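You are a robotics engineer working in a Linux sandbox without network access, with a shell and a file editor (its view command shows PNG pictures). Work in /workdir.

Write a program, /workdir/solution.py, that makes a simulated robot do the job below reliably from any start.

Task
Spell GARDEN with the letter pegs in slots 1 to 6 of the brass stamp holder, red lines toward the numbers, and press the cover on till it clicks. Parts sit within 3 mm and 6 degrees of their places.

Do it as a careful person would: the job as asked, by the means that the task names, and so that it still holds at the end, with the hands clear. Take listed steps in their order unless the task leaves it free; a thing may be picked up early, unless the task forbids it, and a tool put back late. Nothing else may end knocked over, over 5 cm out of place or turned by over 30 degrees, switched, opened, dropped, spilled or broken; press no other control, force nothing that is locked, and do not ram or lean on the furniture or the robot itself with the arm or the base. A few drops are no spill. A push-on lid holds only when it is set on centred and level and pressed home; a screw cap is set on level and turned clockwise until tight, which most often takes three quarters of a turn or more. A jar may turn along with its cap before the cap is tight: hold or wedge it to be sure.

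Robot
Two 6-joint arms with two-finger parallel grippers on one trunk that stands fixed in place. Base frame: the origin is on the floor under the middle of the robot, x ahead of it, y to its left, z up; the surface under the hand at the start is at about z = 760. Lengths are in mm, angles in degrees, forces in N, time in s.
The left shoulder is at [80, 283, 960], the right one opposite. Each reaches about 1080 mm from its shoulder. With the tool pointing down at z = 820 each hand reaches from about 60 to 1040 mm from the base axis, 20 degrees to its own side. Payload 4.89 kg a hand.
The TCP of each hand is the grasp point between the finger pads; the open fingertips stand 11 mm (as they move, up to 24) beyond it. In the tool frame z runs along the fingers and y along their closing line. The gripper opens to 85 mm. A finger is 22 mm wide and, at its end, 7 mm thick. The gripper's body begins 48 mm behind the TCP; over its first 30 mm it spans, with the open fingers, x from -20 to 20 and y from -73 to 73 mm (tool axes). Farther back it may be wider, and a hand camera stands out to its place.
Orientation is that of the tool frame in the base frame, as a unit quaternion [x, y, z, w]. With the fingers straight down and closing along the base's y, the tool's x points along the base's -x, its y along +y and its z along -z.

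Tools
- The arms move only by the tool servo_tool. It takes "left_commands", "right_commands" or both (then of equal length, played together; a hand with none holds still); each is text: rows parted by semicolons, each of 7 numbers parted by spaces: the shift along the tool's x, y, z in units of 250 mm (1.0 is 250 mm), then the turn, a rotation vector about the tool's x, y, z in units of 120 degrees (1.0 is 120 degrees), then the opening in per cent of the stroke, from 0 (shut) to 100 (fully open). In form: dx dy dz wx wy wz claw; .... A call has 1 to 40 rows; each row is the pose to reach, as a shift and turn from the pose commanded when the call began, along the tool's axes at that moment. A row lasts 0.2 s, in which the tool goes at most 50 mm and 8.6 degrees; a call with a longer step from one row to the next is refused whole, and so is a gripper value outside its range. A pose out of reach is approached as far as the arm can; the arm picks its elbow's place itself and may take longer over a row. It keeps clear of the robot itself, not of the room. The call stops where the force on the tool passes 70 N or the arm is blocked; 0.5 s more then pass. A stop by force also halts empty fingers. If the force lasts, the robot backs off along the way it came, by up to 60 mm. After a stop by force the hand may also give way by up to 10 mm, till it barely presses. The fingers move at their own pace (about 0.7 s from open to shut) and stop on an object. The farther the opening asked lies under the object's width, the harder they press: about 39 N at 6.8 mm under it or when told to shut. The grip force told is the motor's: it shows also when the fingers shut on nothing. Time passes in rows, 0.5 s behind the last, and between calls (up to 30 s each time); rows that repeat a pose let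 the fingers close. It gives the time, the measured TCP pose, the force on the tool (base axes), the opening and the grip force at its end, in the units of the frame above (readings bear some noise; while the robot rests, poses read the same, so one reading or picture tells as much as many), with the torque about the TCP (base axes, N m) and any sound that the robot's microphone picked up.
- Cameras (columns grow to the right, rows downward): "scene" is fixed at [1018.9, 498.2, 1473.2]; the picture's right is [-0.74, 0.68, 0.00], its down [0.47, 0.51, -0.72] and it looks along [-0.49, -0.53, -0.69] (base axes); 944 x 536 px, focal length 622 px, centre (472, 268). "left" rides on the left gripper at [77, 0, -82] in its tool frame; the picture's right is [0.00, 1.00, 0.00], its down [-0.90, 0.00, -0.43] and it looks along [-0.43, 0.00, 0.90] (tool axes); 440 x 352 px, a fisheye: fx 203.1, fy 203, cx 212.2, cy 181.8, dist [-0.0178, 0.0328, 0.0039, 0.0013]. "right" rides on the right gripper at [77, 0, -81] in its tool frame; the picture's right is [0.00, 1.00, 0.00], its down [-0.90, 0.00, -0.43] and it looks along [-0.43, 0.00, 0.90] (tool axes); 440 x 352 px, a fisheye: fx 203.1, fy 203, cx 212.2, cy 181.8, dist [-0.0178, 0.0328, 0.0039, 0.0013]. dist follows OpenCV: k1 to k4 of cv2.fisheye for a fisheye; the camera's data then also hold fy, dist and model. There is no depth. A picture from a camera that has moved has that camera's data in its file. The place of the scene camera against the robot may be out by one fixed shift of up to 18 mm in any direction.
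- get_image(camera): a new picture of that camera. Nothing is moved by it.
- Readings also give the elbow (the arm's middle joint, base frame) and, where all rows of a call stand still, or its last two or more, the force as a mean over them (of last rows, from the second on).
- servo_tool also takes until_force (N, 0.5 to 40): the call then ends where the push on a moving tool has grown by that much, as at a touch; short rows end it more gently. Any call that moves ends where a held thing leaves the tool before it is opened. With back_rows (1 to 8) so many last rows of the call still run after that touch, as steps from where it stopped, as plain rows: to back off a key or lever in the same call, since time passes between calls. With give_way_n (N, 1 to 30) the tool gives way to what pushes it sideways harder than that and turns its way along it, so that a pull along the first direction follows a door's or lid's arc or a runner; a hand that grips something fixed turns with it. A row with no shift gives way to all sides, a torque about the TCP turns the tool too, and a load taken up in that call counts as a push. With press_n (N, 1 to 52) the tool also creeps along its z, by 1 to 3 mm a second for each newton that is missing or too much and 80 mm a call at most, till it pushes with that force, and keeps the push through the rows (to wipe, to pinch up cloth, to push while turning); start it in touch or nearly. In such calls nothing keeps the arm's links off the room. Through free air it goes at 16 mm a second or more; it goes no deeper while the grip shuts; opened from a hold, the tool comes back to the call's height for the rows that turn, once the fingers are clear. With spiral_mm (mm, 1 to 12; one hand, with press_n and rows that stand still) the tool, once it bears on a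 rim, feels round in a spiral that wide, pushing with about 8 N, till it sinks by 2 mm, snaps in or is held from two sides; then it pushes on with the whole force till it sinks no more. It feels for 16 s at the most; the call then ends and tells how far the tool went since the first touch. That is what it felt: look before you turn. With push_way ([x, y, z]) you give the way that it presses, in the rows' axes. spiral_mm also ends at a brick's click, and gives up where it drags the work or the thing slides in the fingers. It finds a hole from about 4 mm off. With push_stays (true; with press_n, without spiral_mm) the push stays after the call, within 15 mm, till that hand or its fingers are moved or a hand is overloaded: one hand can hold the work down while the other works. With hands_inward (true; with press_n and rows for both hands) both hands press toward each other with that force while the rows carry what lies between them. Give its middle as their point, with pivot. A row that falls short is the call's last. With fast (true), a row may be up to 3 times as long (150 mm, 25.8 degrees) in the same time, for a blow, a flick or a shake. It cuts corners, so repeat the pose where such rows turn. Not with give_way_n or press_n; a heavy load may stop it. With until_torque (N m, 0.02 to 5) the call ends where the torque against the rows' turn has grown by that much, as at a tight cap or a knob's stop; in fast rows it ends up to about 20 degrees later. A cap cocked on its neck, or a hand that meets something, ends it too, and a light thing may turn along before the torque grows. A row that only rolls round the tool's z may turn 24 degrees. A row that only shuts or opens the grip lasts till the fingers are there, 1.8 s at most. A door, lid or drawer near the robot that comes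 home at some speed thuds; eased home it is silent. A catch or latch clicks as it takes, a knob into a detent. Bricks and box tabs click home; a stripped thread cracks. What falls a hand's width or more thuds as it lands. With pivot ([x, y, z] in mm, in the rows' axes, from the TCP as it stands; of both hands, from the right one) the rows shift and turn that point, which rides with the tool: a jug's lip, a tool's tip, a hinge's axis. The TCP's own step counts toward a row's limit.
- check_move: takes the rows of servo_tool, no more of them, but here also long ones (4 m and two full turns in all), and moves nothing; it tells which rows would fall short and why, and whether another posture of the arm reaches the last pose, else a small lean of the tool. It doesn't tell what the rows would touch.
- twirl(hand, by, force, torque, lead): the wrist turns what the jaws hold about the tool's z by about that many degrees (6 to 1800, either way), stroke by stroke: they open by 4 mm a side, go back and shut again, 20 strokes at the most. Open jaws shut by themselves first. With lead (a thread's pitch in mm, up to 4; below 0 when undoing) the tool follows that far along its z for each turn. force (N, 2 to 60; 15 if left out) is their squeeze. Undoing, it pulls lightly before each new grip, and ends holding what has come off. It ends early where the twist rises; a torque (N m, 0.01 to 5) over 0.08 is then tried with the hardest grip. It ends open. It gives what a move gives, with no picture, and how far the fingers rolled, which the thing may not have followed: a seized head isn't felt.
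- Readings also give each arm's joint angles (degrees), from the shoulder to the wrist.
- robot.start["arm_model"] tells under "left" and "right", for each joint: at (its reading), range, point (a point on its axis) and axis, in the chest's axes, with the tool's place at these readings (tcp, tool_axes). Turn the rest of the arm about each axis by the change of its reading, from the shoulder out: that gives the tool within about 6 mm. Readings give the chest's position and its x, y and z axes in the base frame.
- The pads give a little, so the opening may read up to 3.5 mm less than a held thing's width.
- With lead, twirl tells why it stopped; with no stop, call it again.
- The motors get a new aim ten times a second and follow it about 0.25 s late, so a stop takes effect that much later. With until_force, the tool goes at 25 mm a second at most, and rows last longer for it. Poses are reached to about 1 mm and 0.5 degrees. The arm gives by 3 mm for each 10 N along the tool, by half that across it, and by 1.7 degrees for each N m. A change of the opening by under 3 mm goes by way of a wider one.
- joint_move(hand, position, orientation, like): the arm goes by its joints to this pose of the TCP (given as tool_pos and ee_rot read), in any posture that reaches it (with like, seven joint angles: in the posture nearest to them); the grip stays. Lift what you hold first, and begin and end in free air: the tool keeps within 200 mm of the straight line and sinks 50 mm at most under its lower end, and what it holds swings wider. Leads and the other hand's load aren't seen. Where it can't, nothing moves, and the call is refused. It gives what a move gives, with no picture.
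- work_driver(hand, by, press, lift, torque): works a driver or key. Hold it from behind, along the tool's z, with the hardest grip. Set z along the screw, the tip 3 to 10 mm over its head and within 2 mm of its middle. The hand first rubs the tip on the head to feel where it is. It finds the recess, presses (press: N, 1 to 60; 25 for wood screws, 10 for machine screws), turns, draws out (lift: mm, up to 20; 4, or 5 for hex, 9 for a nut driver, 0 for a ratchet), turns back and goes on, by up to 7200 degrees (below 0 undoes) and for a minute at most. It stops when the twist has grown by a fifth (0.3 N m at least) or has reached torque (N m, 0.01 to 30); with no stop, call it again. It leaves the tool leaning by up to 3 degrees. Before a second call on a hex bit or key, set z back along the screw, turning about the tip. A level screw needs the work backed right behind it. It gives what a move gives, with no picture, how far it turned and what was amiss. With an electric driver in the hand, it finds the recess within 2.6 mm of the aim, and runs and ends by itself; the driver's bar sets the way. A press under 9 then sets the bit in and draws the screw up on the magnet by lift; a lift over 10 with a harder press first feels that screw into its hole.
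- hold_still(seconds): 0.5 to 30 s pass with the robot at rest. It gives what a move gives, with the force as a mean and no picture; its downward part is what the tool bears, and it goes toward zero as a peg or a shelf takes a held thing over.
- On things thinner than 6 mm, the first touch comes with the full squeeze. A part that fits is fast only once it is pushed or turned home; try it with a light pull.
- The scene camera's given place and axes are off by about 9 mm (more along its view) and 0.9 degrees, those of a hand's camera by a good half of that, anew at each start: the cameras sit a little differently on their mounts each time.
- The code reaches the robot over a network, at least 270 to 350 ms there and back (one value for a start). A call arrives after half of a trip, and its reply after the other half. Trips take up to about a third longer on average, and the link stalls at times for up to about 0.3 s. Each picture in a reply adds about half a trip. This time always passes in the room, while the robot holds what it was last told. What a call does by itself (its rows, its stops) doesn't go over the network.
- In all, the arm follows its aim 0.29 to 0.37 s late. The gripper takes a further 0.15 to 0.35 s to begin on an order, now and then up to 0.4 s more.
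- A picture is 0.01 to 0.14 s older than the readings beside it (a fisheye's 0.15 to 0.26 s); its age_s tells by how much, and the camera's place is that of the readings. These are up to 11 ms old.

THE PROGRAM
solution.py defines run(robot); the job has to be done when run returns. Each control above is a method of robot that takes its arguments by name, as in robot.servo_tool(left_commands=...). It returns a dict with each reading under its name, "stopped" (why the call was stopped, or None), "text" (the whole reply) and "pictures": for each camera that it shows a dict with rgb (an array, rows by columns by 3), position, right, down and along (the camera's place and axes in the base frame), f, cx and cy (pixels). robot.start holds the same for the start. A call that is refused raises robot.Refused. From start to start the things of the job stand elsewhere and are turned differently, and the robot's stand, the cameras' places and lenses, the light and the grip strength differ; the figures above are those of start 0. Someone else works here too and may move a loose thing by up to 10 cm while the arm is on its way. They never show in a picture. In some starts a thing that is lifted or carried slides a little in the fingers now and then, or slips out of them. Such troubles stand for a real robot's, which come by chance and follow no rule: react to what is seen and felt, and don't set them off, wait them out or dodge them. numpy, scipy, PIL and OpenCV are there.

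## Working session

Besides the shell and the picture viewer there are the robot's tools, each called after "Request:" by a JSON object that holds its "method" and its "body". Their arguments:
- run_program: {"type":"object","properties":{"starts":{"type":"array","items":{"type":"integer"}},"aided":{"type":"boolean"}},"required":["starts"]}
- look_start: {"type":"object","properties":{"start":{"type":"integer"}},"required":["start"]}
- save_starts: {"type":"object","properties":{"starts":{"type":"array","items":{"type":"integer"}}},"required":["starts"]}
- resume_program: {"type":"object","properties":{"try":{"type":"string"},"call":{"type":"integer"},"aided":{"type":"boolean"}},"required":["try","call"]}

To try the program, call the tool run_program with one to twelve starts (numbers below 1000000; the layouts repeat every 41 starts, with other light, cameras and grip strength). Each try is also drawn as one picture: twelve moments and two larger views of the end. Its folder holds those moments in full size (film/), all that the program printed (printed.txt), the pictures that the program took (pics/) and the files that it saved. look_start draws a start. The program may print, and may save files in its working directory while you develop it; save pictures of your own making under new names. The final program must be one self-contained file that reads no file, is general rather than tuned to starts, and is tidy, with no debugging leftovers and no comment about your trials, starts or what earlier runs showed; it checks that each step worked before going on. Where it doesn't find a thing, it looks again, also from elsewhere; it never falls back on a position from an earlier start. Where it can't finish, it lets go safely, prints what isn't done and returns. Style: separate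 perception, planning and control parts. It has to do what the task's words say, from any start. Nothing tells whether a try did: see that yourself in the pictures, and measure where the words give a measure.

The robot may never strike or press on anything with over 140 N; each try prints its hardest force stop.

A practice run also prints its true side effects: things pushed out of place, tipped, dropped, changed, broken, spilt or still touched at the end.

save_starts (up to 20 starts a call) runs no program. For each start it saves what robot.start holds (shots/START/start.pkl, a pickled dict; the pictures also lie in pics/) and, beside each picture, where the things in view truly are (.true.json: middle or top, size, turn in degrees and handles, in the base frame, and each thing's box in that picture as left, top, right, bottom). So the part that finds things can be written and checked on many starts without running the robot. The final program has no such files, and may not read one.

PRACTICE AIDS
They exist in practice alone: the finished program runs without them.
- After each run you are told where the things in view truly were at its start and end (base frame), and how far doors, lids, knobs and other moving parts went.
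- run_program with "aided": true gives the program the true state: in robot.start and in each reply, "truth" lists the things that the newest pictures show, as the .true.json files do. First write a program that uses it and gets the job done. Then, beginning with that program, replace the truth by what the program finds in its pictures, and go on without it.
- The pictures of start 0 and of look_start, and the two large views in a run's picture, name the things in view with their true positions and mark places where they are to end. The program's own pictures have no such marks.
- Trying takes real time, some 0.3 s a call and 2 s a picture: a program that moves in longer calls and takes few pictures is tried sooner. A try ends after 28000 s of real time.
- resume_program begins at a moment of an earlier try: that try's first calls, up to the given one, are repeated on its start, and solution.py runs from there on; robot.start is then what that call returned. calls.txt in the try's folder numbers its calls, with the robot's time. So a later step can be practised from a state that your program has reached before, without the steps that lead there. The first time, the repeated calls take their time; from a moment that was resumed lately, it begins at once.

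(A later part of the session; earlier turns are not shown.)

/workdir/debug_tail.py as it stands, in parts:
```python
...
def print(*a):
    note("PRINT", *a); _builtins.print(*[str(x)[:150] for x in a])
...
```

View /workdir/tmp/a.png

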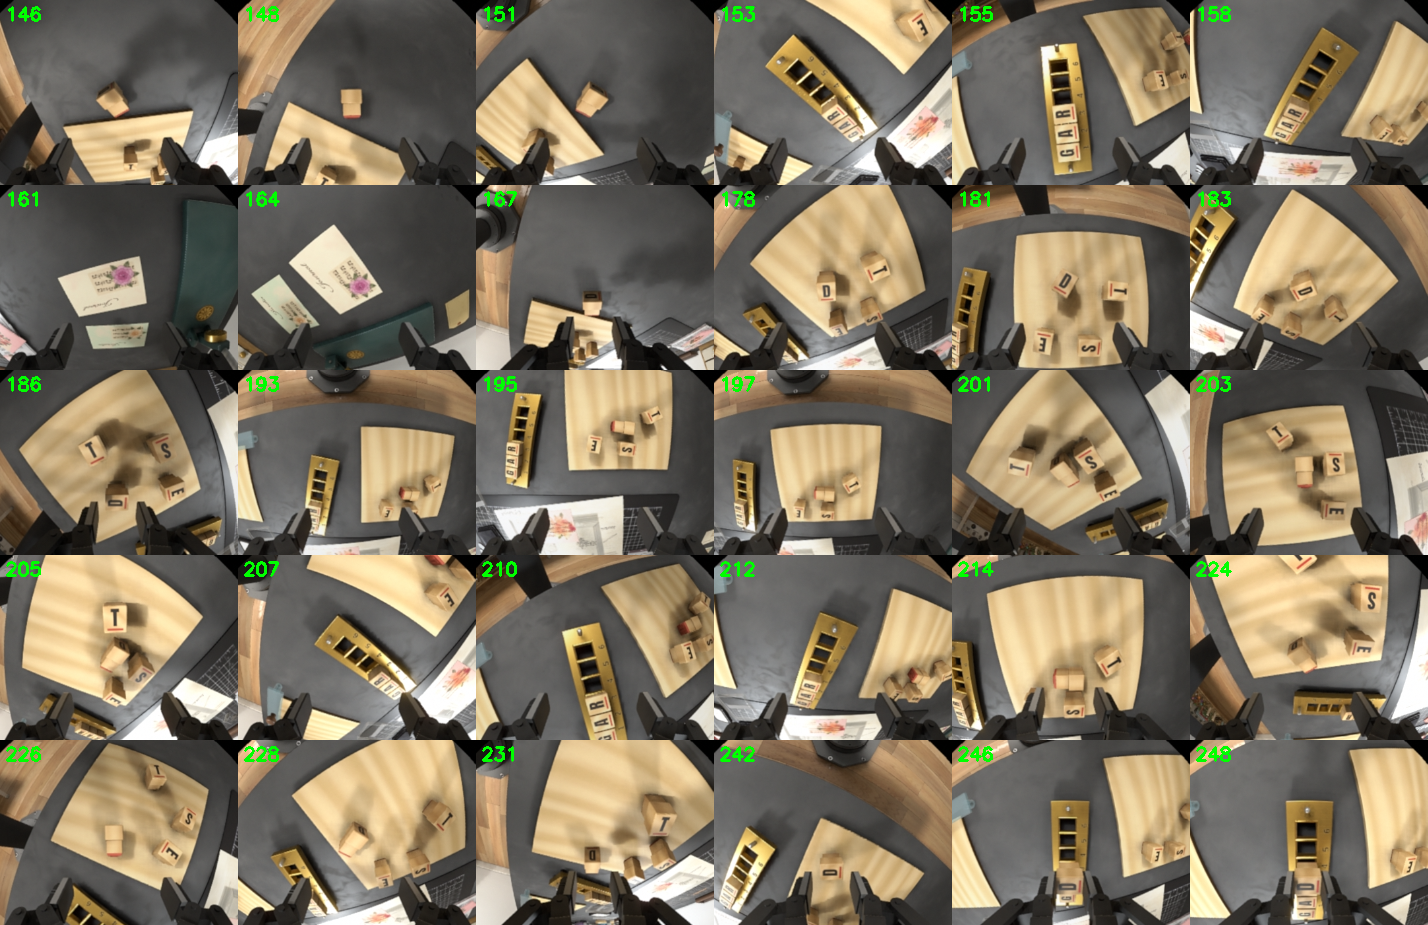

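```bash
cd /workdir && cat > measure.py <<'E'
"""stdin rows: start hx hy hyaw | 6 x (x y z yaw) | cover x y z yaw"""
import sys,numpy as np
for line in sys.stdin:
    v=np.array(line.split(),float)
    if not len(v): continue
    s,(hx,hy,ha),P,c=v[0],v[1:4],v[4:28].reshape(6,4),v[28:]
    a=np.radians(ha); x=np.array([np.cos(a),np.sin(a)]); y=np.array([-x[1],x[0]]); o=np.array([hx,hy])+3*y
    e=max(np.hypot(*(P[i,:2]-o-x*(i-2.5)*22)) for i in range(6)); z=abs(P[:,2]-779).max(); t=abs((P[:,3]-ha+180)%360-180).max()
    ce=np.hypot(*(c[:2]-o)); ct=abs((c[3]-ha+90)%180-90)
    print(int(s),'pegs %.1f mm dz %.0f %.0f deg | cover %.1f mm z %.0f %.0f deg'%(e,z,t,ce,c[2],ct),'OK' if max(e,z,ce)<3 and max(t,ct)<6 and c[2]<807 else 'FAIL')
E
python measure.py <<'E'
1000 654 23 166 707 6 779 166 685 12 779 166 664 17 779 166 643 23 779 166 621 28 779 166 600 33 779 166 653 20 805 -14
1001 639 123 135 676 82 779 135 660 98 779 135 644 113 779 135 629 129 779 136 613 145 779 135 598 160 779 135 637 121 805 -45
1002 681 131 156 730 106 779 156 710 115 779 156 689 124 779 156 669 133 779 156 649 142 779 156 629 151 779 155 680 128 805 -24
1003 650 -58 -21 601 -35 779 -22 621 -43 779 -22 642 -51 779 -22 662 -59 779 -21 682 -67 779 -22 703 -75 779 -22 652 -55 805 159
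1004 700 -75 -89 702 -20 779 -89 703 -42 779 -89 703 -63 779 -89 703 -86 779 -89 703 -108 779 -89 703 -130 779 -90 703 -75 805 -89
1005 630 5 180 685 2 779 -180 663 2 779 180 642 2 779 180 619 2 779 180 598 2 779 180 575 2 779 180 630 2 805 180
1006 674 -81 138 713 -120 779 138 697 -105 779 137 680 -90 779 137 664 -76 779 138 648 -61 779 137 632 -46 779 138 672 -83 805 -42
1007 654 -45 -62 631 4 779 -62 642 -15 779 -62 652 -34 779 -62 662 -54 779 -62 673 -73 779 -62 683 -92 779 -62 657 -44 805 -62
1008 629 -36 127 660 -82 779 127 646 -64 779 127 633 -47 779 127 620 -29 779 127 607 -11 779 127 593 6 779 127 627 -38 805 -53
1009 550 80 -151 600 105 779 -151 580 94 779 -151 561 83 779 -150 541 72 779 -151 523 61 779 -151 503 50 779 -151 551 78 805 -151
1010 643 -87 169 696 -100 779 169 675 -96 779 169 653 -92 779 170 631 -87 779 169 609 -84 779 169 588 -79 779 169 642 -90 805 -11
1011 625 -13 -146 672 16 779 -146 653 3 779 -146 635 -9 779 -146 617 -21 779 -146 599 -33 779 -146 580 -46 779 -146 626 -15 805 -146
E
md5sum solution.py
```

```text
1000 pegs 0.9 mm dz 0 0 deg | cover 0.3 mm z 805 0 deg OK
1001 pegs 1.0 mm dz 0 1 deg | cover 0.2 mm z 805 0 deg OK
1002 pegs 0.9 mm dz 0 1 deg | cover 0.3 mm z 805 0 deg OK
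1003 pegs 1.4 mm dz 0 1 deg | cover 0.9 mm z 805 0 deg OK
1004 pegs 1.0 mm dz 0 1 deg | cover 0.1 mm z 805 0 deg OK
1005 pegs 1.0 mm dz 0 0 deg | cover 0.0 mm z 805 0 deg OK
1006 pegs 1.0 mm dz 0 1 deg | cover 0.2 mm z 805 0 deg OK
1007 pegs 1.0 mm dz 0 0 deg | cover 0.5 mm z 805 0 deg OK
1008 pegs 0.5 mm dz 0 0 deg | cover 0.4 mm z 805 0 deg OK
1009 pegs 1.1 mm dz 0 1 deg | cover 0.8 mm z 805 0 deg OK
1010 pegs 1.1 mm dz 0 1 deg | cover 0.4 mm z 805 0 deg OK
1011 pegs 1.1 mm dz 0 0 deg | cover 0.8 mm z 805 0 deg OK
7e952ccd7c65a2c8f0ba683cdba447c0  solution.py
```

Request:
{"method": "run_program", "body": {"starts": [1012,1013,1014,1015,1016,1017,1018,1019,1020,1021,1022,1023]}}

```text
start 1012: the program ran to its end; ended at 455 s after 184 calls; force stops 0; side effects: none; picture: runs/035_start1012/film.png
truly, at the start (base frame, mm): stamp holder middle [701.0, -42.0, 777.0], turned -143.0 degrees; letter g peg middle [583.0, 228.0, 786.0], turned 93.0 degrees; letter a peg middle [724.0, 66.0, 778.0], turned -72.0 degrees; letter r peg middle [672.0, -255.0, 786.0], turned -177.0 degrees; letter d peg middle [710.0, 257.0, 786.0], turned 10.0 degrees; letter e peg middle [593.0, 69.0, 770.0], turned -41.0 degrees; letter n peg middle [665.0, -402.0, 786.0], turned -124.0 degrees; clear cover middle [721.0, -307.0, 793.0], turned -92.0 degrees; letter t peg middle [648.0, 233.0, 786.0], turned -3.0 degrees; letter s peg middle [713.0, 203.0, 786.0], turned 178.0 degrees; first letter board middle [655.0, 202.0, 764.0], turned -87.0 degrees; letter b peg middle [621.0, -304.0, 786.0], turned 91.0 degrees; second letter board middle [676.0, -305.0, 764.0], turned -92.0 degrees; square acrylic block middle [852.0, -222.0, 770.0], turned -77.0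 degrees; long lettering stamp middle [852.0, -222.0, 764.0], turned 103.0 degrees; pink ledger card middle [915.0, -17.0, 763.0], turned -82.0 degrees
truly, at the end (base frame, mm): stamp holder middle [701.0, -42.0, 777.0], turned -143.0 degrees; letter g peg middle [747.0, -11.0, 779.0], turned -143.0 degrees; letter a peg middle [729.0, -25.0, 779.0], turned -143.0 degrees; letter r peg middle [711.0, -38.0, 779.0], turned -143.0 degrees; letter d peg middle [694.0, -51.0, 779.0], turned -143.0 degrees; letter e peg middle [677.0, -65.0, 779.0], turned -143.0 degrees; letter n peg middle [659.0, -78.0, 779.0], turned -143.0 degrees; clear cover middle [703.0, -45.0, 805.0], turned -143.0 degrees; letter b peg middle [622.0, -304.0, 786.0], turned 91.0 degrees; second letter board middle [676.0, -305.0, 764.0], turned -92.0 degrees; letter t peg middle [648.0, 233.0, 786.0], turned -3.0 degrees; first letter board middle [655.0, 202.0, 764.0], turned -87.0 degrees; white tag middle [840.0, -660.0, 760.0], turned -96.0 degrees; letter s peg middle [713.0, 203.0, 786.0], turned 178.0 degrees
GARDEN is set and the cover has clicked on.

start 1013: the program ran to its end; ended at 430 s after 176 calls; force stops 0; side effects: none; picture: runs/035_start1013/film.png
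truly, at the start (base frame, mm): stamp holder middle [668.0, 4.0, 777.0], turned -78.0 degrees; letter g peg middle [533.0, 228.0, 786.0], turned -126.0 degrees; letter a peg middle [539.0, 107.0, 778.0], turned -59.0 degrees; letter r peg middle [627.0, -191.0, 786.0], turned 24.0 degrees; letter d peg middle [596.0, 331.0, 786.0], turned 49.0 degrees; letter e peg middle [569.0, 295.0, 786.0], turned -150.0 degrees; letter n peg middle [528.0, -279.0, 786.0], turned 41.0 degrees; clear cover middle [698.0, -319.0, 789.0], turned 153.0 degrees; letter t peg middle [627.0, 302.0, 786.0], turned -11.0 degrees; letter b peg middle [559.0, -235.0, 786.0], turned 86.0 degrees; letter s peg middle [686.0, 263.0, 786.0], turned 170.0 degrees; first letter board middle [629.0, 270.0, 764.0], turned -95.0 degrees; second letter board middle [614.0, -241.0, 764.0], turned -97.0 degrees; square acrylic block middle [802.0, -172.0, 770.0], turned -77.0 degrees; long lettering stamp middle [802.0, -172.0, 764.0], turned 103.0 degrees
truly, at the end (base frame, mm): stamp holder middle [668.0, 4.0, 777.0], turned -78.0 degrees; letter g peg middle [659.0, 58.0, 779.0], turned -78.0 degrees; letter a peg middle [664.0, 37.0, 779.0], turned -78.0 degrees; letter r peg middle [668.0, 15.0, 779.0], turned -78.0 degrees; letter d peg middle [673.0, -7.0, 779.0], turned -78.0 degrees; letter e peg middle [678.0, -28.0, 779.0], turned -77.0 degrees; letter n peg middle [682.0, -50.0, 779.0], turned -78.0 degrees; clear cover middle [671.0, 4.0, 805.0], turned 102.0 degrees; letter t peg middle [627.0, 302.0, 786.0], turned -11.0 degrees; letter b peg middle [559.0, -235.0, 786.0], turned 86.0 degrees; first letter board middle [629.0, 270.0, 764.0], turned -95.0 degrees; white tag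 middle [790.0, -610.0, 760.0], turned -96.0 degrees; second letter board middle [614.0, -241.0, 764.0], turned -97.0 degrees; letter s peg middle [686.0, 263.0, 786.0], turned 170.0 degrees
truly, parts that move: heat tool switch slides from 0 (shut) to 12 (open) mm: 0 at the start, 0 to 0 on the way, 0 at the end
GARDEN is set and the cover has clicked on.

start 1014: the program ran to its end; ended at 502 s after 201 calls; force stops 0; side effects: none; picture: runs/035_start1014/film.png
truly, at the start (base frame, mm): stamp holder middle [706.0, 104.0, 777.0], turned -163.0 degrees; letter g peg middle [606.0, 316.0, 786.0], turned -49.0 degrees; letter a peg middle [704.0, 447.0, 773.0], turned -160.0 degrees; letter r peg middle [627.0, -92.0, 786.0], turned 91.0 degrees; letter d peg middle [586.0, 426.0, 773.0], turned 166.0 degrees; letter e peg middle [621.0, 210.0, 786.0], turned 104.0 degrees; letter n peg middle [644.0, -251.0, 786.0], turned 125.0 degrees; clear cover middle [698.0, -181.0, 793.0], turned -91.0 degrees; letter t peg middle [671.0, 325.0, 786.0], turned 5.0 degrees; letter s peg middle [740.0, 303.0, 786.0], turned -174.0 degrees; first letter board middle [682.0, 294.0, 764.0], turned -79.0 degrees; letter b peg middle [598.0, -179.0, 786.0], turned 92.0 degrees; second letter board middle [653.0, -180.0, 764.0], turned -91.0 degrees; square acrylic block middle [852.0, -72.0, 770.0], turned -77.0 degrees; long lettering stamp middle [852.0, -72.0, 764.0], turned 103.0 degrees
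truly, at the end (base frame, mm): stamp holder middle [705.0, 102.0, 777.0], turned -163.0 degrees; letter g peg middle [758.0, 116.0, 779.0], turned -163.0 degrees; letter a peg middle [737.0, 109.0, 779.0], turned -163.0 degrees; letter r peg middle [717.0, 103.0, 779.0], turned -162.0 degrees; letter d peg middle [696.0, 96.0, 779.0], turned -163.0 degrees; letter e peg middle [675.0, 90.0, 779.0], turned -163.0 degrees; letter n peg middle [654.0, 83.0, 779.0], turned -163.0 degrees; clear cover middle [706.0, 99.0, 805.0], turned -163.0 degrees; letter t peg middle [671.0, 325.0, 786.0], turned 5.0 degrees; first letter board middle [682.0, 294.0, 764.0], turned -79.0 degrees; letter s peg middle [740.0, 303.0, 786.0], turned -174.0 degrees; white tag middle [840.0, -510.0, 760.0], turned -96.0 degrees; letter b peg middle [598.0, -179.0, 786.0], turned 92.0 degrees; second letter board middle [653.0, -180.0, 764.0], turned -91.0 degrees
truly, parts that move: heat tool switch slides from 0 (shut) to 12 (open) mm: 0 at the start, 0 to 0 on the way, 0 at the end
GARDEN is set and the cover has clicked on.

start 1015: the program ran to its end; ended at 617 s after 243 calls; force stops 0; side effects: none; picture: runs/035_start1015/film.png
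truly, at the start (base frame, mm): stamp holder middle [698.0, 103.0, 777.0], turned 173.0 degrees; letter g peg middle [659.0, 254.0, 786.0], turned -59.0 degrees; letter a peg middle [795.0, 451.0, 770.0], turned 11.0 degrees; letter r peg middle [743.0, -208.0, 786.0], turned -18.0 degrees; letter d peg middle [624.0, 365.0, 786.0], turned -166.0 degrees; letter e peg middle [671.0, 423.0, 786.0], turned -6.0 degrees; letter n peg middle [700.0, -191.0, 786.0], turned -15.0 degrees; clear cover middle [614.0, -39.0, 789.0], turned 163.0 degrees; letter b peg middle [610.0, -109.0, 786.0], turned 87.0 degrees; second letter board middle [664.0, -115.0, 764.0], turned -96.0 degrees; letter t peg middle [674.0, 356.0, 786.0], turned 3.0 degrees; first letter board middle [683.0, 325.0, 764.0], turned -81.0 degrees; letter s peg middle [741.0, 332.0, 786.0], turned -176.0 degrees; square acrylic block middle [852.0, -72.0, 770.0], turned -77.0 degrees; long lettering stamp middle [852.0, -72.0, 764.0], turned 103.0 degrees
truly, at the end (base frame, mm): stamp holder middle [698.0, 103.0, 777.0], turned 172.0 degrees; letter g peg middle [753.0, 92.0, 779.0], turned 172.0 degrees; letter a peg middle [730.0, 96.0, 779.0], turned 173.0 degrees; letter r peg middle [709.0, 98.0, 779.0], turned 173.0 degrees; letter d peg middle [687.0, 101.0, 779.0], turned 172.0 degrees; letter e peg middle [665.0, 104.0, 779.0], turned 173.0 degrees; letter n peg middle [643.0, 107.0, 779.0], turned 172.0 degrees; clear cover middle [698.0, 100.0, 805.0], turned 172.0 degrees; letter t peg middle [674.0, 356.0, 786.0], turned 3.0 degrees; first letter board middle [683.0, 325.0, 764.0], turned -81.0 degrees; letter s peg middle [741.0, 332.0, 786.0], turned -176.0 degrees; white tag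 middle [840.0, -510.0, 760.0], turned -96.0 degrees
set_letter: the peg is not where it was
set_letter: the left hand lost what it held
GARDEN is set and the cover has clicked on.

start 1016: the program ran to its end; ended at 535 s after 211 calls; force stops 0; side effects: none; picture: runs/035_start1016/film.png
truly, at the start (base frame, mm): stamp holder middle [694.0, 20.0, 777.0], turned -63.0 degrees; letter g peg middle [600.0, 414.0, 773.0], turned 2.0 degrees; letter a peg middle [597.0, 216.0, 786.0], turned 86.0 degrees; letter r peg middle [699.0, -145.0, 786.0], turned -72.0 degrees; letter d peg middle [764.0, 155.0, 778.0], turned 61.0 degrees; letter e peg middle [794.0, 307.0, 778.0], turned -73.0 degrees; letter n peg middle [657.0, -300.0, 786.0], turned 105.0 degrees; clear cover middle [710.0, -263.0, 789.0], turned -93.0 degrees; letter b peg middle [611.0, -211.0, 786.0], turned 87.0 degrees; letter t peg middle [675.0, 311.0, 786.0], turned -1.0 degrees; second letter board middle [665.0, -216.0, 764.0], turned -96.0 degrees; first letter board middle [683.0, 280.0, 764.0], turned -85.0 degrees; letter s peg middle [741.0, 283.0, 786.0], turned -180.0 degrees; square acrylic block middle [852.0, -122.0, 770.0], turned -77.0 degrees; long lettering stamp middle [852.0, -122.0, 764.0], turned 103.0 degrees; ink pad lid middle [914.0, -228.0, 766.0], turned -4.0 degrees
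truly, at the end (base frame, mm): stamp holder middle [694.0, 20.0, 777.0], turned -63.0 degrees; letter g peg middle [672.0, 70.0, 779.0], turned -63.0 degrees; letter a peg middle [682.0, 51.0, 779.0], turned -63.0 degrees; letter r peg middle [692.0, 31.0, 779.0], turned -63.0 degrees; letter d peg middle [702.0, 12.0, 779.0], turned -64.0 degrees; letter e peg middle [712.0, -8.0, 779.0], turned -63.0 degrees; letter n peg middle [722.0, -28.0, 779.0], turned -63.0 degrees; clear cover middle [697.0, 22.0, 805.0], turned -63.0 degrees; letter t peg middle [675.0, 311.0, 786.0], turned -1.0 degrees; first letter board middle [683.0, 280.0, 764.0], turned -85.0 degrees; letter b peg middle [611.0, -211.0, 786.0], turned 87.0 degrees; letter s peg middle [741.0, 283.0, 786.0], turned -180.0 degrees; white tag middle [840.0, -560.0, 760.0], turned -96.0 degrees; second letter board middle [665.0, -216.0, 764.0], turned -96.0 degrees
truly, parts that move: heat tool switch slides from 0 (shut) to 12 (open) mm: 0 at the start, 0 to 0 on the way, 0 at the end
set_letter: the right hand lost what it held
set_letter: the left hand lost what it held
GARDEN is set and the cover has clicked on.

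start 1017: the program ran to its end; ended at 575 s after 233 calls; force stops 0; side effects: none; picture: runs/035_start1017/film.png
truly, at the start (base frame, mm): stamp holder middle [652.0, 79.0, 777.0], turned -33.0 degrees; letter g peg middle [554.0, 249.0, 786.0], turned -10.0 degrees; letter a peg middle [530.0, 346.0, 786.0], turned -177.0 degrees; letter r peg middle [625.0, -301.0, 770.0], turned -102.0 degrees; letter d peg middle [646.0, 403.0, 786.0], turned -1.0 degrees; letter e peg middle [750.0, 361.0, 771.0], turned 180.0 degrees; letter n peg middle [624.0, -50.0, 786.0], turned 172.0 degrees; clear cover middle [570.0, -195.0, 789.0], turned 174.0 degrees; letter b peg middle [575.0, -140.0, 786.0], turned 93.0 degrees; second letter board middle [630.0, -140.0, 764.0], turned -90.0 degrees; letter t peg middle [614.0, 354.0, 786.0], turned -13.0 degrees; letter s peg middle [672.0, 312.0, 786.0], turned 168.0 degrees; first letter board middle [615.0, 321.0, 764.0], turned -97.0 degrees; square acrylic block middle [802.0, -72.0, 770.0], turned -77.0 degrees; long lettering stamp middle [802.0, -72.0, 764.0], turned 103.0 degrees; ink pad lid middle [864.0, -178.0, 766.0], turned -4.0 degrees
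truly, at the end (base frame, mm): stamp holder middle [654.0, 78.0, 777.0], turned -33.0 degrees; letter g peg middle [609.0, 110.0, 779.0], turned -33.0 degrees; letter a peg middle [628.0, 99.0, 779.0], turned -33.0 degrees; letter r peg middle [646.0, 87.0, 779.0], turned -33.0 degrees; letter d peg middle [665.0, 75.0, 779.0], turned -33.0 degrees; letter e peg middle [683.0, 63.0, 779.0], turned -33.0 degrees; letter n peg middle [702.0, 50.0, 779.0], turned -32.0 degrees; clear cover middle [655.0, 81.0, 805.0], turned 147.0 degrees; letter t peg middle [614.0, 354.0, 786.0], turned -13.0 degrees; first letter board middle [615.0, 321.0, 764.0], turned -97.0 degrees; letter s peg middle [672.0, 312.0, 786.0], turned 168.0 degrees; white tag middle [790.0, -510.0, 760.0], turned -96.0 degrees; heat tool switch middle [910.0, -521.0, 820.0], slid to 0.0 (shut 0.0, open 12.0); letter b peg middle [575.0, -140.0, 786.0], turned 93.0 degrees
truly, parts that move: heat tool switch slides from 0 (shut) to 12 (open) mm: 0 at the start, 0 to 0 on the way, 0 at the end
set_letter: the peg is not where it was
GARDEN is set and the cover has clicked on.

start 1018: the program ran to its end; ended at 399 s after 168 calls; force stops 0; side effects: none; picture: runs/035_start1018/film.png
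truly, at the start (base frame, mm): stamp holder middle [675.0, 147.0, 777.0], turned -83.0 degrees; letter g peg middle [578.0, 276.0, 786.0], turned 108.0 degrees; letter a peg middle [589.0, 343.0, 786.0], turned 131.0 degrees; letter r peg middle [575.0, 6.0, 786.0], turned -97.0 degrees; letter d peg middle [729.0, 457.0, 786.0], turned -160.0 degrees; letter e peg middle [656.0, 287.0, 786.0], turned -179.0 degrees; letter n peg middle [728.0, -118.0, 786.0], turned 146.0 degrees; clear cover middle [568.0, -203.0, 789.0], turned 123.0 degrees; letter t peg middle [626.0, 402.0, 786.0], turned -10.0 degrees; first letter board middle [629.0, 370.0, 764.0], turned -94.0 degrees; letter s peg middle [687.0, 364.0, 786.0], turned 171.0 degrees; letter b peg middle [575.0, -90.0, 786.0], turned 93.0 degrees; second letter board middle [630.0, -90.0, 764.0], turned -90.0 degrees; square acrylic block middle [802.0, -22.0, 770.0], turned -77.0 degrees; long lettering stamp middle [802.0, -22.0, 764.0], turned 103.0 degrees; ink pad lid middle [864.0, -128.0, 766.0], turned -4.0 degrees
truly, at the end (base frame, mm): stamp holder middle [675.0, 147.0, 777.0], turned -83.0 degrees; letter g peg middle [672.0, 202.0, 779.0], turned -83.0 degrees; letter a peg middle [674.0, 180.0, 779.0], turned -83.0 degrees; letter r peg middle [677.0, 158.0, 779.0], turned -84.0 degrees; letter d peg middle [679.0, 136.0, 779.0], turned -83.0 degrees; letter e peg middle [682.0, 115.0, 779.0], turned -83.0 degrees; letter n peg middle [685.0, 93.0, 779.0], turned -83.0 degrees; clear cover middle [678.0, 148.0, 805.0], turned 97.0 degrees; letter t peg middle [626.0, 402.0, 786.0], turned -10.0 degrees; first letter board middle [629.0, 370.0, 764.0], turned -94.0 degrees; letter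 s peg middle [687.0, 364.0, 786.0], turned 171.0 degrees; white tag middle [790.0, -460.0, 760.0], turned -96.0 degrees; heat tool switch middle [910.0, -471.0, 820.0], slid to 0.0 (shut 0.0, open 12.0)
truly, parts that move: heat tool switch slides from 0 (shut) to 12 (open) mm: 0 at the start, 0 to 0 on the way, 0 at the end
GARDEN is set and the cover has clicked on.

start 1019: the program ran to its end; ended at 415 s after 174 calls; force stops 0; side effects: none; picture: runs/035_start1019/film.png
truly, at the start (base frame, mm): stamp holder middle [625.0, 6.0, 777.0], turned -172.0 degrees; letter g peg middle [519.0, 232.0, 786.0], turned 124.0 degrees; letter a peg middle [529.0, 349.0, 786.0], turned -5.0 degrees; letter r peg middle [607.0, -122.0, 786.0], turned -166.0 degrees; letter d peg middle [703.0, 217.0, 786.0], turned -178.0 degrees; letter e peg middle [568.0, 300.0, 786.0], turned 57.0 degrees; letter n peg middle [533.0, -246.0, 786.0], turned 66.0 degrees; clear cover middle [682.0, -146.0, 789.0], turned 104.0 degrees; letter t peg middle [622.0, 349.0, 786.0], turned -14.0 degrees; letter s peg middle [680.0, 307.0, 786.0], turned 167.0 degrees; first letter board middle [623.0, 317.0, 764.0], turned -98.0 degrees; letter b peg middle [572.0, -194.0, 786.0], turned 92.0 degrees; second letter board middle [627.0, -195.0, 764.0], turned -91.0 degrees; square acrylic block middle [802.0, -122.0, 770.0], turned -77.0 degrees; long lettering stamp middle [802.0, -122.0, 764.0], turned 103.0 degrees; pink ledger card middle [866.0, 83.0, 763.0], turned -82.0 degrees
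truly, at the end (base frame, mm): stamp holder middle [625.0, 6.0, 777.0], turned -172.0 degrees; letter g peg middle [680.0, 10.0, 779.0], turned -172.0 degrees; letter a peg middle [658.0, 7.0, 779.0], turned -172.0 degrees; letter r peg middle [636.0, 5.0, 779.0], turned -172.0 degrees; letter d peg middle [614.0, 1.0, 779.0], turned -172.0 degrees; letter e peg middle [592.0, -2.0, 779.0], turned -172.0 degrees; letter n peg middle [571.0, -5.0, 779.0], turned -172.0 degrees; clear cover middle [625.0, 3.0, 805.0], turned -172.0 degrees; letter t peg middle [622.0, 349.0, 786.0], turned -14.0 degrees; first letter board middle [623.0, 317.0, 764.0], turned -98.0 degrees; letter s peg middle [680.0, 307.0, 786.0], turned 167.0 degrees; white tag middle [790.0, -560.0, 760.0], turned -96.0 degrees; letter b peg middle [572.0, -194.0, 786.0], turned 92.0 degrees; second letter board middle [627.0, -195.0, 764.0], turned -91.0 degrees
truly, parts that move: heat tool switch slides from 0 (shut) to 12 (open) mm: 0 at the start, 0 to 0 on the way, 0 at the end
GARDEN is set and the cover has clicked on.

start 1020: the program ran to its end; ended at 439 s after 180 calls; force stops 0; side effects: none; picture: runs/035_start1020/film.png
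truly, at the start (base frame, mm): stamp holder middle [630.0, 35.0, 777.0], turned -100.0 degrees; letter g peg middle [713.0, 377.0, 786.0], turned -68.0 degrees; letter a peg middle [568.0, 360.0, 786.0], turned -158.0 degrees; letter r peg middle [603.0, -276.0, 786.0], turned -107.0 degrees; letter d peg middle [637.0, 262.0, 786.0], turned -99.0 degrees; letter e peg middle [697.0, 165.0, 778.0], turned 176.0 degrees; letter n peg middle [624.0, -74.0, 778.0], turned 88.0 degrees; clear cover middle [521.0, -84.0, 785.0], turned 86.0 degrees; letter b peg middle [575.0, -190.0, 786.0], turned 93.0 degrees; second letter board middle [630.0, -190.0, 764.0], turned -90.0 degrees; square acrylic block middle [802.0, -122.0, 770.0], turned -77.0 degrees; letter t peg middle [643.0, 354.0, 786.0], turned -6.0 degrees; long lettering stamp middle [802.0, -122.0, 764.0], turned 103.0 degrees; first letter board middle [648.0, 322.0, 764.0], turned -90.0 degrees; letter s peg middle [706.0, 320.0, 786.0], turned 175.0 degrees; ink pad lid middle [864.0, -228.0, 766.0], turned -4.0 degrees
truly, at the end (base frame, mm): stamp holder middle [630.0, 35.0, 777.0], turned -100.0 degrees; letter g peg middle [642.0, 88.0, 779.0], turned -100.0 degrees; letter a peg middle [638.0, 67.0, 779.0], turned -100.0 degrees; letter r peg middle [635.0, 45.0, 779.0], turned -100.0 degrees; letter d peg middle [632.0, 23.0, 779.0], turned -99.0 degrees; letter e peg middle [628.0, 2.0, 779.0], turned -100.0 degrees; letter n peg middle [624.0, -20.0, 779.0], turned -101.0 degrees; clear cover middle [633.0, 34.0, 805.0], turned 80.0 degrees; letter t peg middle [643.0, 354.0, 786.0], turned -6.0 degrees; first letter board middle [648.0, 322.0, 764.0], turned -90.0 degrees; letter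 s peg middle [706.0, 320.0, 786.0], turned 175.0 degrees; white tag middle [790.0, -560.0, 760.0], turned -96.0 degrees; letter b peg middle [575.0, -190.0, 786.0], turned 93.0 degrees; second letter board middle [630.0, -190.0, 764.0], turned -90.0 degrees; heat tool switch middle [910.0, -571.0, 820.0], slid to 0.0 (shut 0.0, open 12.0)
truly, parts that move: heat tool switch slides from 0 (shut) to 12 (open) mm: 0 at the start, 0 to 0 on the way, 0 at the end
GARDEN is set and the cover has clicked on.

start 1021: the program ran to its end; ended at 483 s after 195 calls; force stops 0; side effects: none; picture: runs/035_start1021/film.png
truly, at the start (base frame, mm): stamp holder middle [692.0, 81.0, 777.0], turned 44.0 degrees; letter g peg middle [687.0, 243.0, 786.0], turned -114.0 degrees; letter a peg middle [616.0, 244.0, 786.0], turned -5.0 degrees; letter r peg middle [634.0, -175.0, 786.0], turned 98.0 degrees; letter d peg middle [765.0, 415.0, 786.0], turned 82.0 degrees; letter e peg middle [580.0, 359.0, 786.0], turned -22.0 degrees; letter n peg middle [569.0, -276.0, 770.0], turned 78.0 degrees; clear cover middle [685.0, -169.0, 793.0], turned 93.0 degrees; letter b peg middle [583.0, -144.0, 786.0], turned 94.0 degrees; letter t peg middle [673.0, 357.0, 786.0], turned -9.0 degrees; first letter board middle [677.0, 325.0, 764.0], turned -93.0 degrees; second letter board middle [638.0, -143.0, 764.0], turned -89.0 degrees; letter s peg middle [734.0, 320.0, 786.0], turned 172.0 degrees; square acrylic block middle [852.0, -72.0, 770.0], turned -77.0 degrees
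truly, at the end (base frame, mm): stamp holder middle [691.0, 81.0, 777.0], turned 45.0 degrees; letter g peg middle [650.0, 45.0, 779.0], turned 45.0 degrees; letter a peg middle [666.0, 60.0, 779.0], turned 45.0 degrees; letter r peg middle [682.0, 75.0, 779.0], turned 44.0 degrees; letter d peg middle [697.0, 91.0, 779.0], turned 44.0 degrees; letter e peg middle [713.0, 106.0, 779.0], turned 44.0 degrees; letter n peg middle [728.0, 122.0, 779.0], turned 44.0 degrees; clear cover middle [689.0, 83.0, 805.0], turned 45.0 degrees; letter t peg middle [673.0, 357.0, 786.0], turned -9.0 degrees; first letter board middle [677.0, 325.0, 764.0], turned -93.0 degrees; letter s peg middle [734.0, 320.0, 786.0], turned 172.0 degrees; white tag middle [840.0, -510.0, 760.0], turned -96.0 degrees; letter b peg middle [583.0, -144.0, 786.0], turned 94.0 degrees
truly, parts that move: heat tool switch slides from 0 (shut) to 12 (open) mm: 0 at the start, 0 to 0 on the way, 0 at the end
GARDEN is set and the cover has clicked on.

start 1022: the program ran to its end; ended at 572 s after 229 calls; force stops 0; side effects: none; picture: runs/035_start1022/film.png
truly, at the start (base frame, mm): stamp holder middle [698.0, 66.0, 777.0], turned 154.0 degrees; letter g peg middle [626.0, 216.0, 786.0], turned 24.0 degrees; letter a peg middle [760.0, 152.0, 770.0], turned -83.0 degrees; letter r peg middle [596.0, -105.0, 786.0], turned 93.0 degrees; letter d peg middle [596.0, 318.0, 786.0], turned -19.0 degrees; letter e peg middle [676.0, 212.0, 786.0], turned 81.0 degrees; letter n peg middle [829.0, -254.0, 773.0], turned 72.0 degrees; clear cover middle [589.0, -303.0, 789.0], turned 87.0 degrees; letter b peg middle [625.0, -190.0, 786.0], turned 93.0 degrees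; letter t peg middle [646.0, 315.0, 786.0], turned 6.0 degrees; second letter board middle [680.0, -190.0, 764.0], turned -90.0 degrees; first letter board middle [658.0, 285.0, 764.0], turned -78.0 degrees; letter s peg middle [715.0, 295.0, 786.0], turned -173.0 degrees; square acrylic block middle [852.0, -122.0, 770.0], turned -77.0 degrees; long lettering stamp middle [852.0, -122.0, 764.0], turned 103.0 degrees
truly, at the end (base frame, mm): stamp holder middle [698.0, 65.0, 777.0], turned 154.0 degrees; letter g peg middle [746.0, 39.0, 779.0], turned 154.0 degrees; letter a peg middle [726.0, 49.0, 779.0], turned 154.0 degrees; letter r peg middle [706.0, 58.0, 779.0], turned 154.0 degrees; letter d peg middle [686.0, 67.0, 779.0], turned 154.0 degrees; letter e peg middle [667.0, 77.0, 779.0], turned 154.0 degrees; letter n peg middle [647.0, 86.0, 779.0], turned 154.0 degrees; clear cover middle [697.0, 63.0, 805.0], turned 154.0 degrees; letter t peg middle [646.0, 315.0, 786.0], turned 6.0 degrees; first letter board middle [658.0, 285.0, 764.0], turned -78.0 degrees; letter s peg middle [715.0, 295.0, 786.0], turned -173.0 degrees; white tag middle [840.0, -560.0, 760.0], turned -96.0 degrees; letter b peg middle [625.0, -190.0, 786.0], turned 93.0 degrees; second letter board middle [680.0, -190.0, 764.0], turned -90.0 degrees
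truly, parts that move: heat tool switch slides from 0 (shut) to 12 (open) mm: 0 at the start, 0 to 0 on the way, 0 at the end
set_letter: the peg is not where it was
GARDEN is set and the cover has clicked on.

start 1023: the program ran to its end; ended at 567 s after 224 calls; force stops 0; side effects: none; picture: runs/035_start1023/film.png
truly, at the start (base frame, mm): stamp holder middle [690.0, 56.0, 777.0], turned -105.0 degrees; letter g peg middle [587.0, 340.0, 786.0], turned -11.0 degrees; letter a peg middle [749.0, 306.0, 786.0], turned 104.0 degrees; letter r peg middle [681.0, -54.0, 770.0], turned -109.0 degrees; letter d peg middle [785.0, 186.0, 778.0], turned 75.0 degrees; letter e peg middle [684.0, 349.0, 786.0], turned -123.0 degrees; letter n peg middle [693.0, -339.0, 773.0], turned -11.0 degrees; clear cover middle [712.0, -197.0, 793.0], turned -96.0 degrees; letter b peg middle [612.0, -188.0, 786.0], turned 87.0 degrees; second letter board middle [667.0, -193.0, 764.0], turned -96.0 degrees; letter t peg middle [645.0, 302.0, 786.0], turned -9.0 degrees; first letter board middle [649.0, 270.0, 764.0], turned -93.0 degrees; letter s peg middle [706.0, 265.0, 786.0], turned 172.0 degrees; square acrylic block middle [852.0, -122.0, 770.0], turned -77.0 degrees; long lettering stamp middle [852.0, -122.0, 764.0], turned 103.0 degrees; ink pad lid middle [914.0, -228.0, 766.0], turned -4.0 degrees
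truly, at the end (base frame, mm): stamp holder middle [691.0, 57.0, 777.0], turned -105.0 degrees; letter g peg middle [708.0, 109.0, 779.0], turned -105.0 degrees; letter a peg middle [702.0, 88.0, 779.0], turned -106.0 degrees; letter r peg middle [696.0, 67.0, 779.0], turned -106.0 degrees; letter d peg middle [691.0, 45.0, 779.0], turned -106.0 degrees; letter e peg middle [685.0, 24.0, 779.0], turned -105.0 degrees; letter n peg middle [679.0, 3.0, 779.0], turned -106.0 degrees; clear cover middle [694.0, 56.0, 805.0], turned -105.0 degrees; letter t peg middle [645.0, 302.0, 786.0], turned -9.0 degrees; first letter board middle [649.0, 270.0, 764.0], turned -93.0 degrees; letter s peg middle [706.0, 265.0, 786.0], turned 172.0 degrees; white tag middle [840.0, -560.0, 760.0], turned -96.0 degrees; letter b peg middle [612.0, -188.0, 786.0], turned 87.0 degrees; second letter board middle [667.0, -193.0, 764.0], turned -96.0 degrees
truly, parts that move: heat tool switch slides from 0 (shut) to 12 (open) mm: 0 at the start, 0 to 0 on the way, 0 at the end
GARDEN is set and the cover has clicked on.
```

```bash
cd /workdir && python measure.py <<'E'
1012 701 -42 -143 747 -11 779 -143 729 -25 779 -143 711 -38 779 -143 694 -51 779 -143 677 -65 779 -143 659 -78 779 -143 703 -45 805 -143
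1013 668 4 -78 659 58 779 -78 664 37 779 -78 668 15 779 -78 673 -7 779 -78 678 -28 779 -77 682 -50 779 -78 671 4 805 102
1014 705 102 -163 758 116 779 -163 737 109 779 -163 717 103 779 -162 696 96 779 -163 675 90 779 -163 654 83 779 -163 706 99 805 -163
1015 698 103 172 753 92 779 172 730 96 779 173 709 98 779 173 687 101 779 172 665 104 779 173 643 107 779 172 698 100 805 172
1016 694 20 -63 672 70 779 -63 682 51 779 -63 692 31 779 -63 702 12 779 -64 712 -8 779 -63 722 -28 779 -63 697 22 805 -63
1017 654 78 -33 609 110 779 -33 628 99 779 -33 646 87 779 -33 665 75 779 -33 683 63 779 -33 702 50 779 -32 655 81 805 147
1018 675 147 -83 672 202 779 -83 674 180 779 -83 677 158 779 -84 679 136 779 -83 682 115 779 -83 685 93 779 -83 678 148 805 97
1019 625 6 -172 680 10 779 -172 658 7 779 -172 636 5 779 -172 614 1 779 -172 592 -2 779 -172 571 -5 779 -172 625 3 805 -172
1020 630 35 -100 642 88 779 -100 638 67 779 -100 635 45 779 -100 632 23 779 -99 628 2 779 -100 624 -20 779 -101 633 34 805 80
1021 691 81 45 650 45 779 45 666 60 779 45 682 75 779 44 697 91 779 44 713 106 779 44 728 122 779 44 689 83 805 45
1022 698 65 154 746 39 779 154 726 49 779 154 706 58 779 154 686 67 779 154 667 77 779 154 647 86 779 154 697 63 805 154
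1023 691 57 -105 708 109 779 -105 702 88 779 -106 696 67 779 -106 691 45 779 -106 685 24 779 -105 679 3 779 -106 694 56 805 -105
E
```

```text
1012 pegs 0.9 mm dz 0 0 deg | cover 0.6 mm z 805 0 deg OK
1013 pegs 0.9 mm dz 0 1 deg | cover 0.6 mm z 805 0 deg OK
1014 pegs 0.9 mm dz 0 1 deg | cover 0.2 mm z 805 0 deg OK
1015 pegs 1.0 mm dz 0 1 deg | cover 0.4 mm z 805 0 deg OK
1016 pegs 0.6 mm dz 0 1 deg | cover 0.7 mm z 805 0 deg OK
1017 pegs 0.7 mm dz 0 1 deg | cover 0.8 mm z 805 0 deg OK
1018 pegs 0.7 mm dz 0 1 deg | cover 0.6 mm z 805 0 deg OK
1019 pegs 0.9 mm dz 0 0 deg | cover 0.4 mm z 805 0 deg OK
1020 pegs 1.2 mm dz 0 1 deg | cover 0.5 mm z 805 0 deg OK
1021 pegs 1.0 mm dz 0 1 deg | cover 0.2 mm z 805 0 deg OK
1022 pegs 1.2 mm dz 0 0 deg | cover 0.8 mm z 805 0 deg OK
1023 pegs 0.8 mm dz 0 1 deg | cover 0.2 mm z 805 0 deg OK
```

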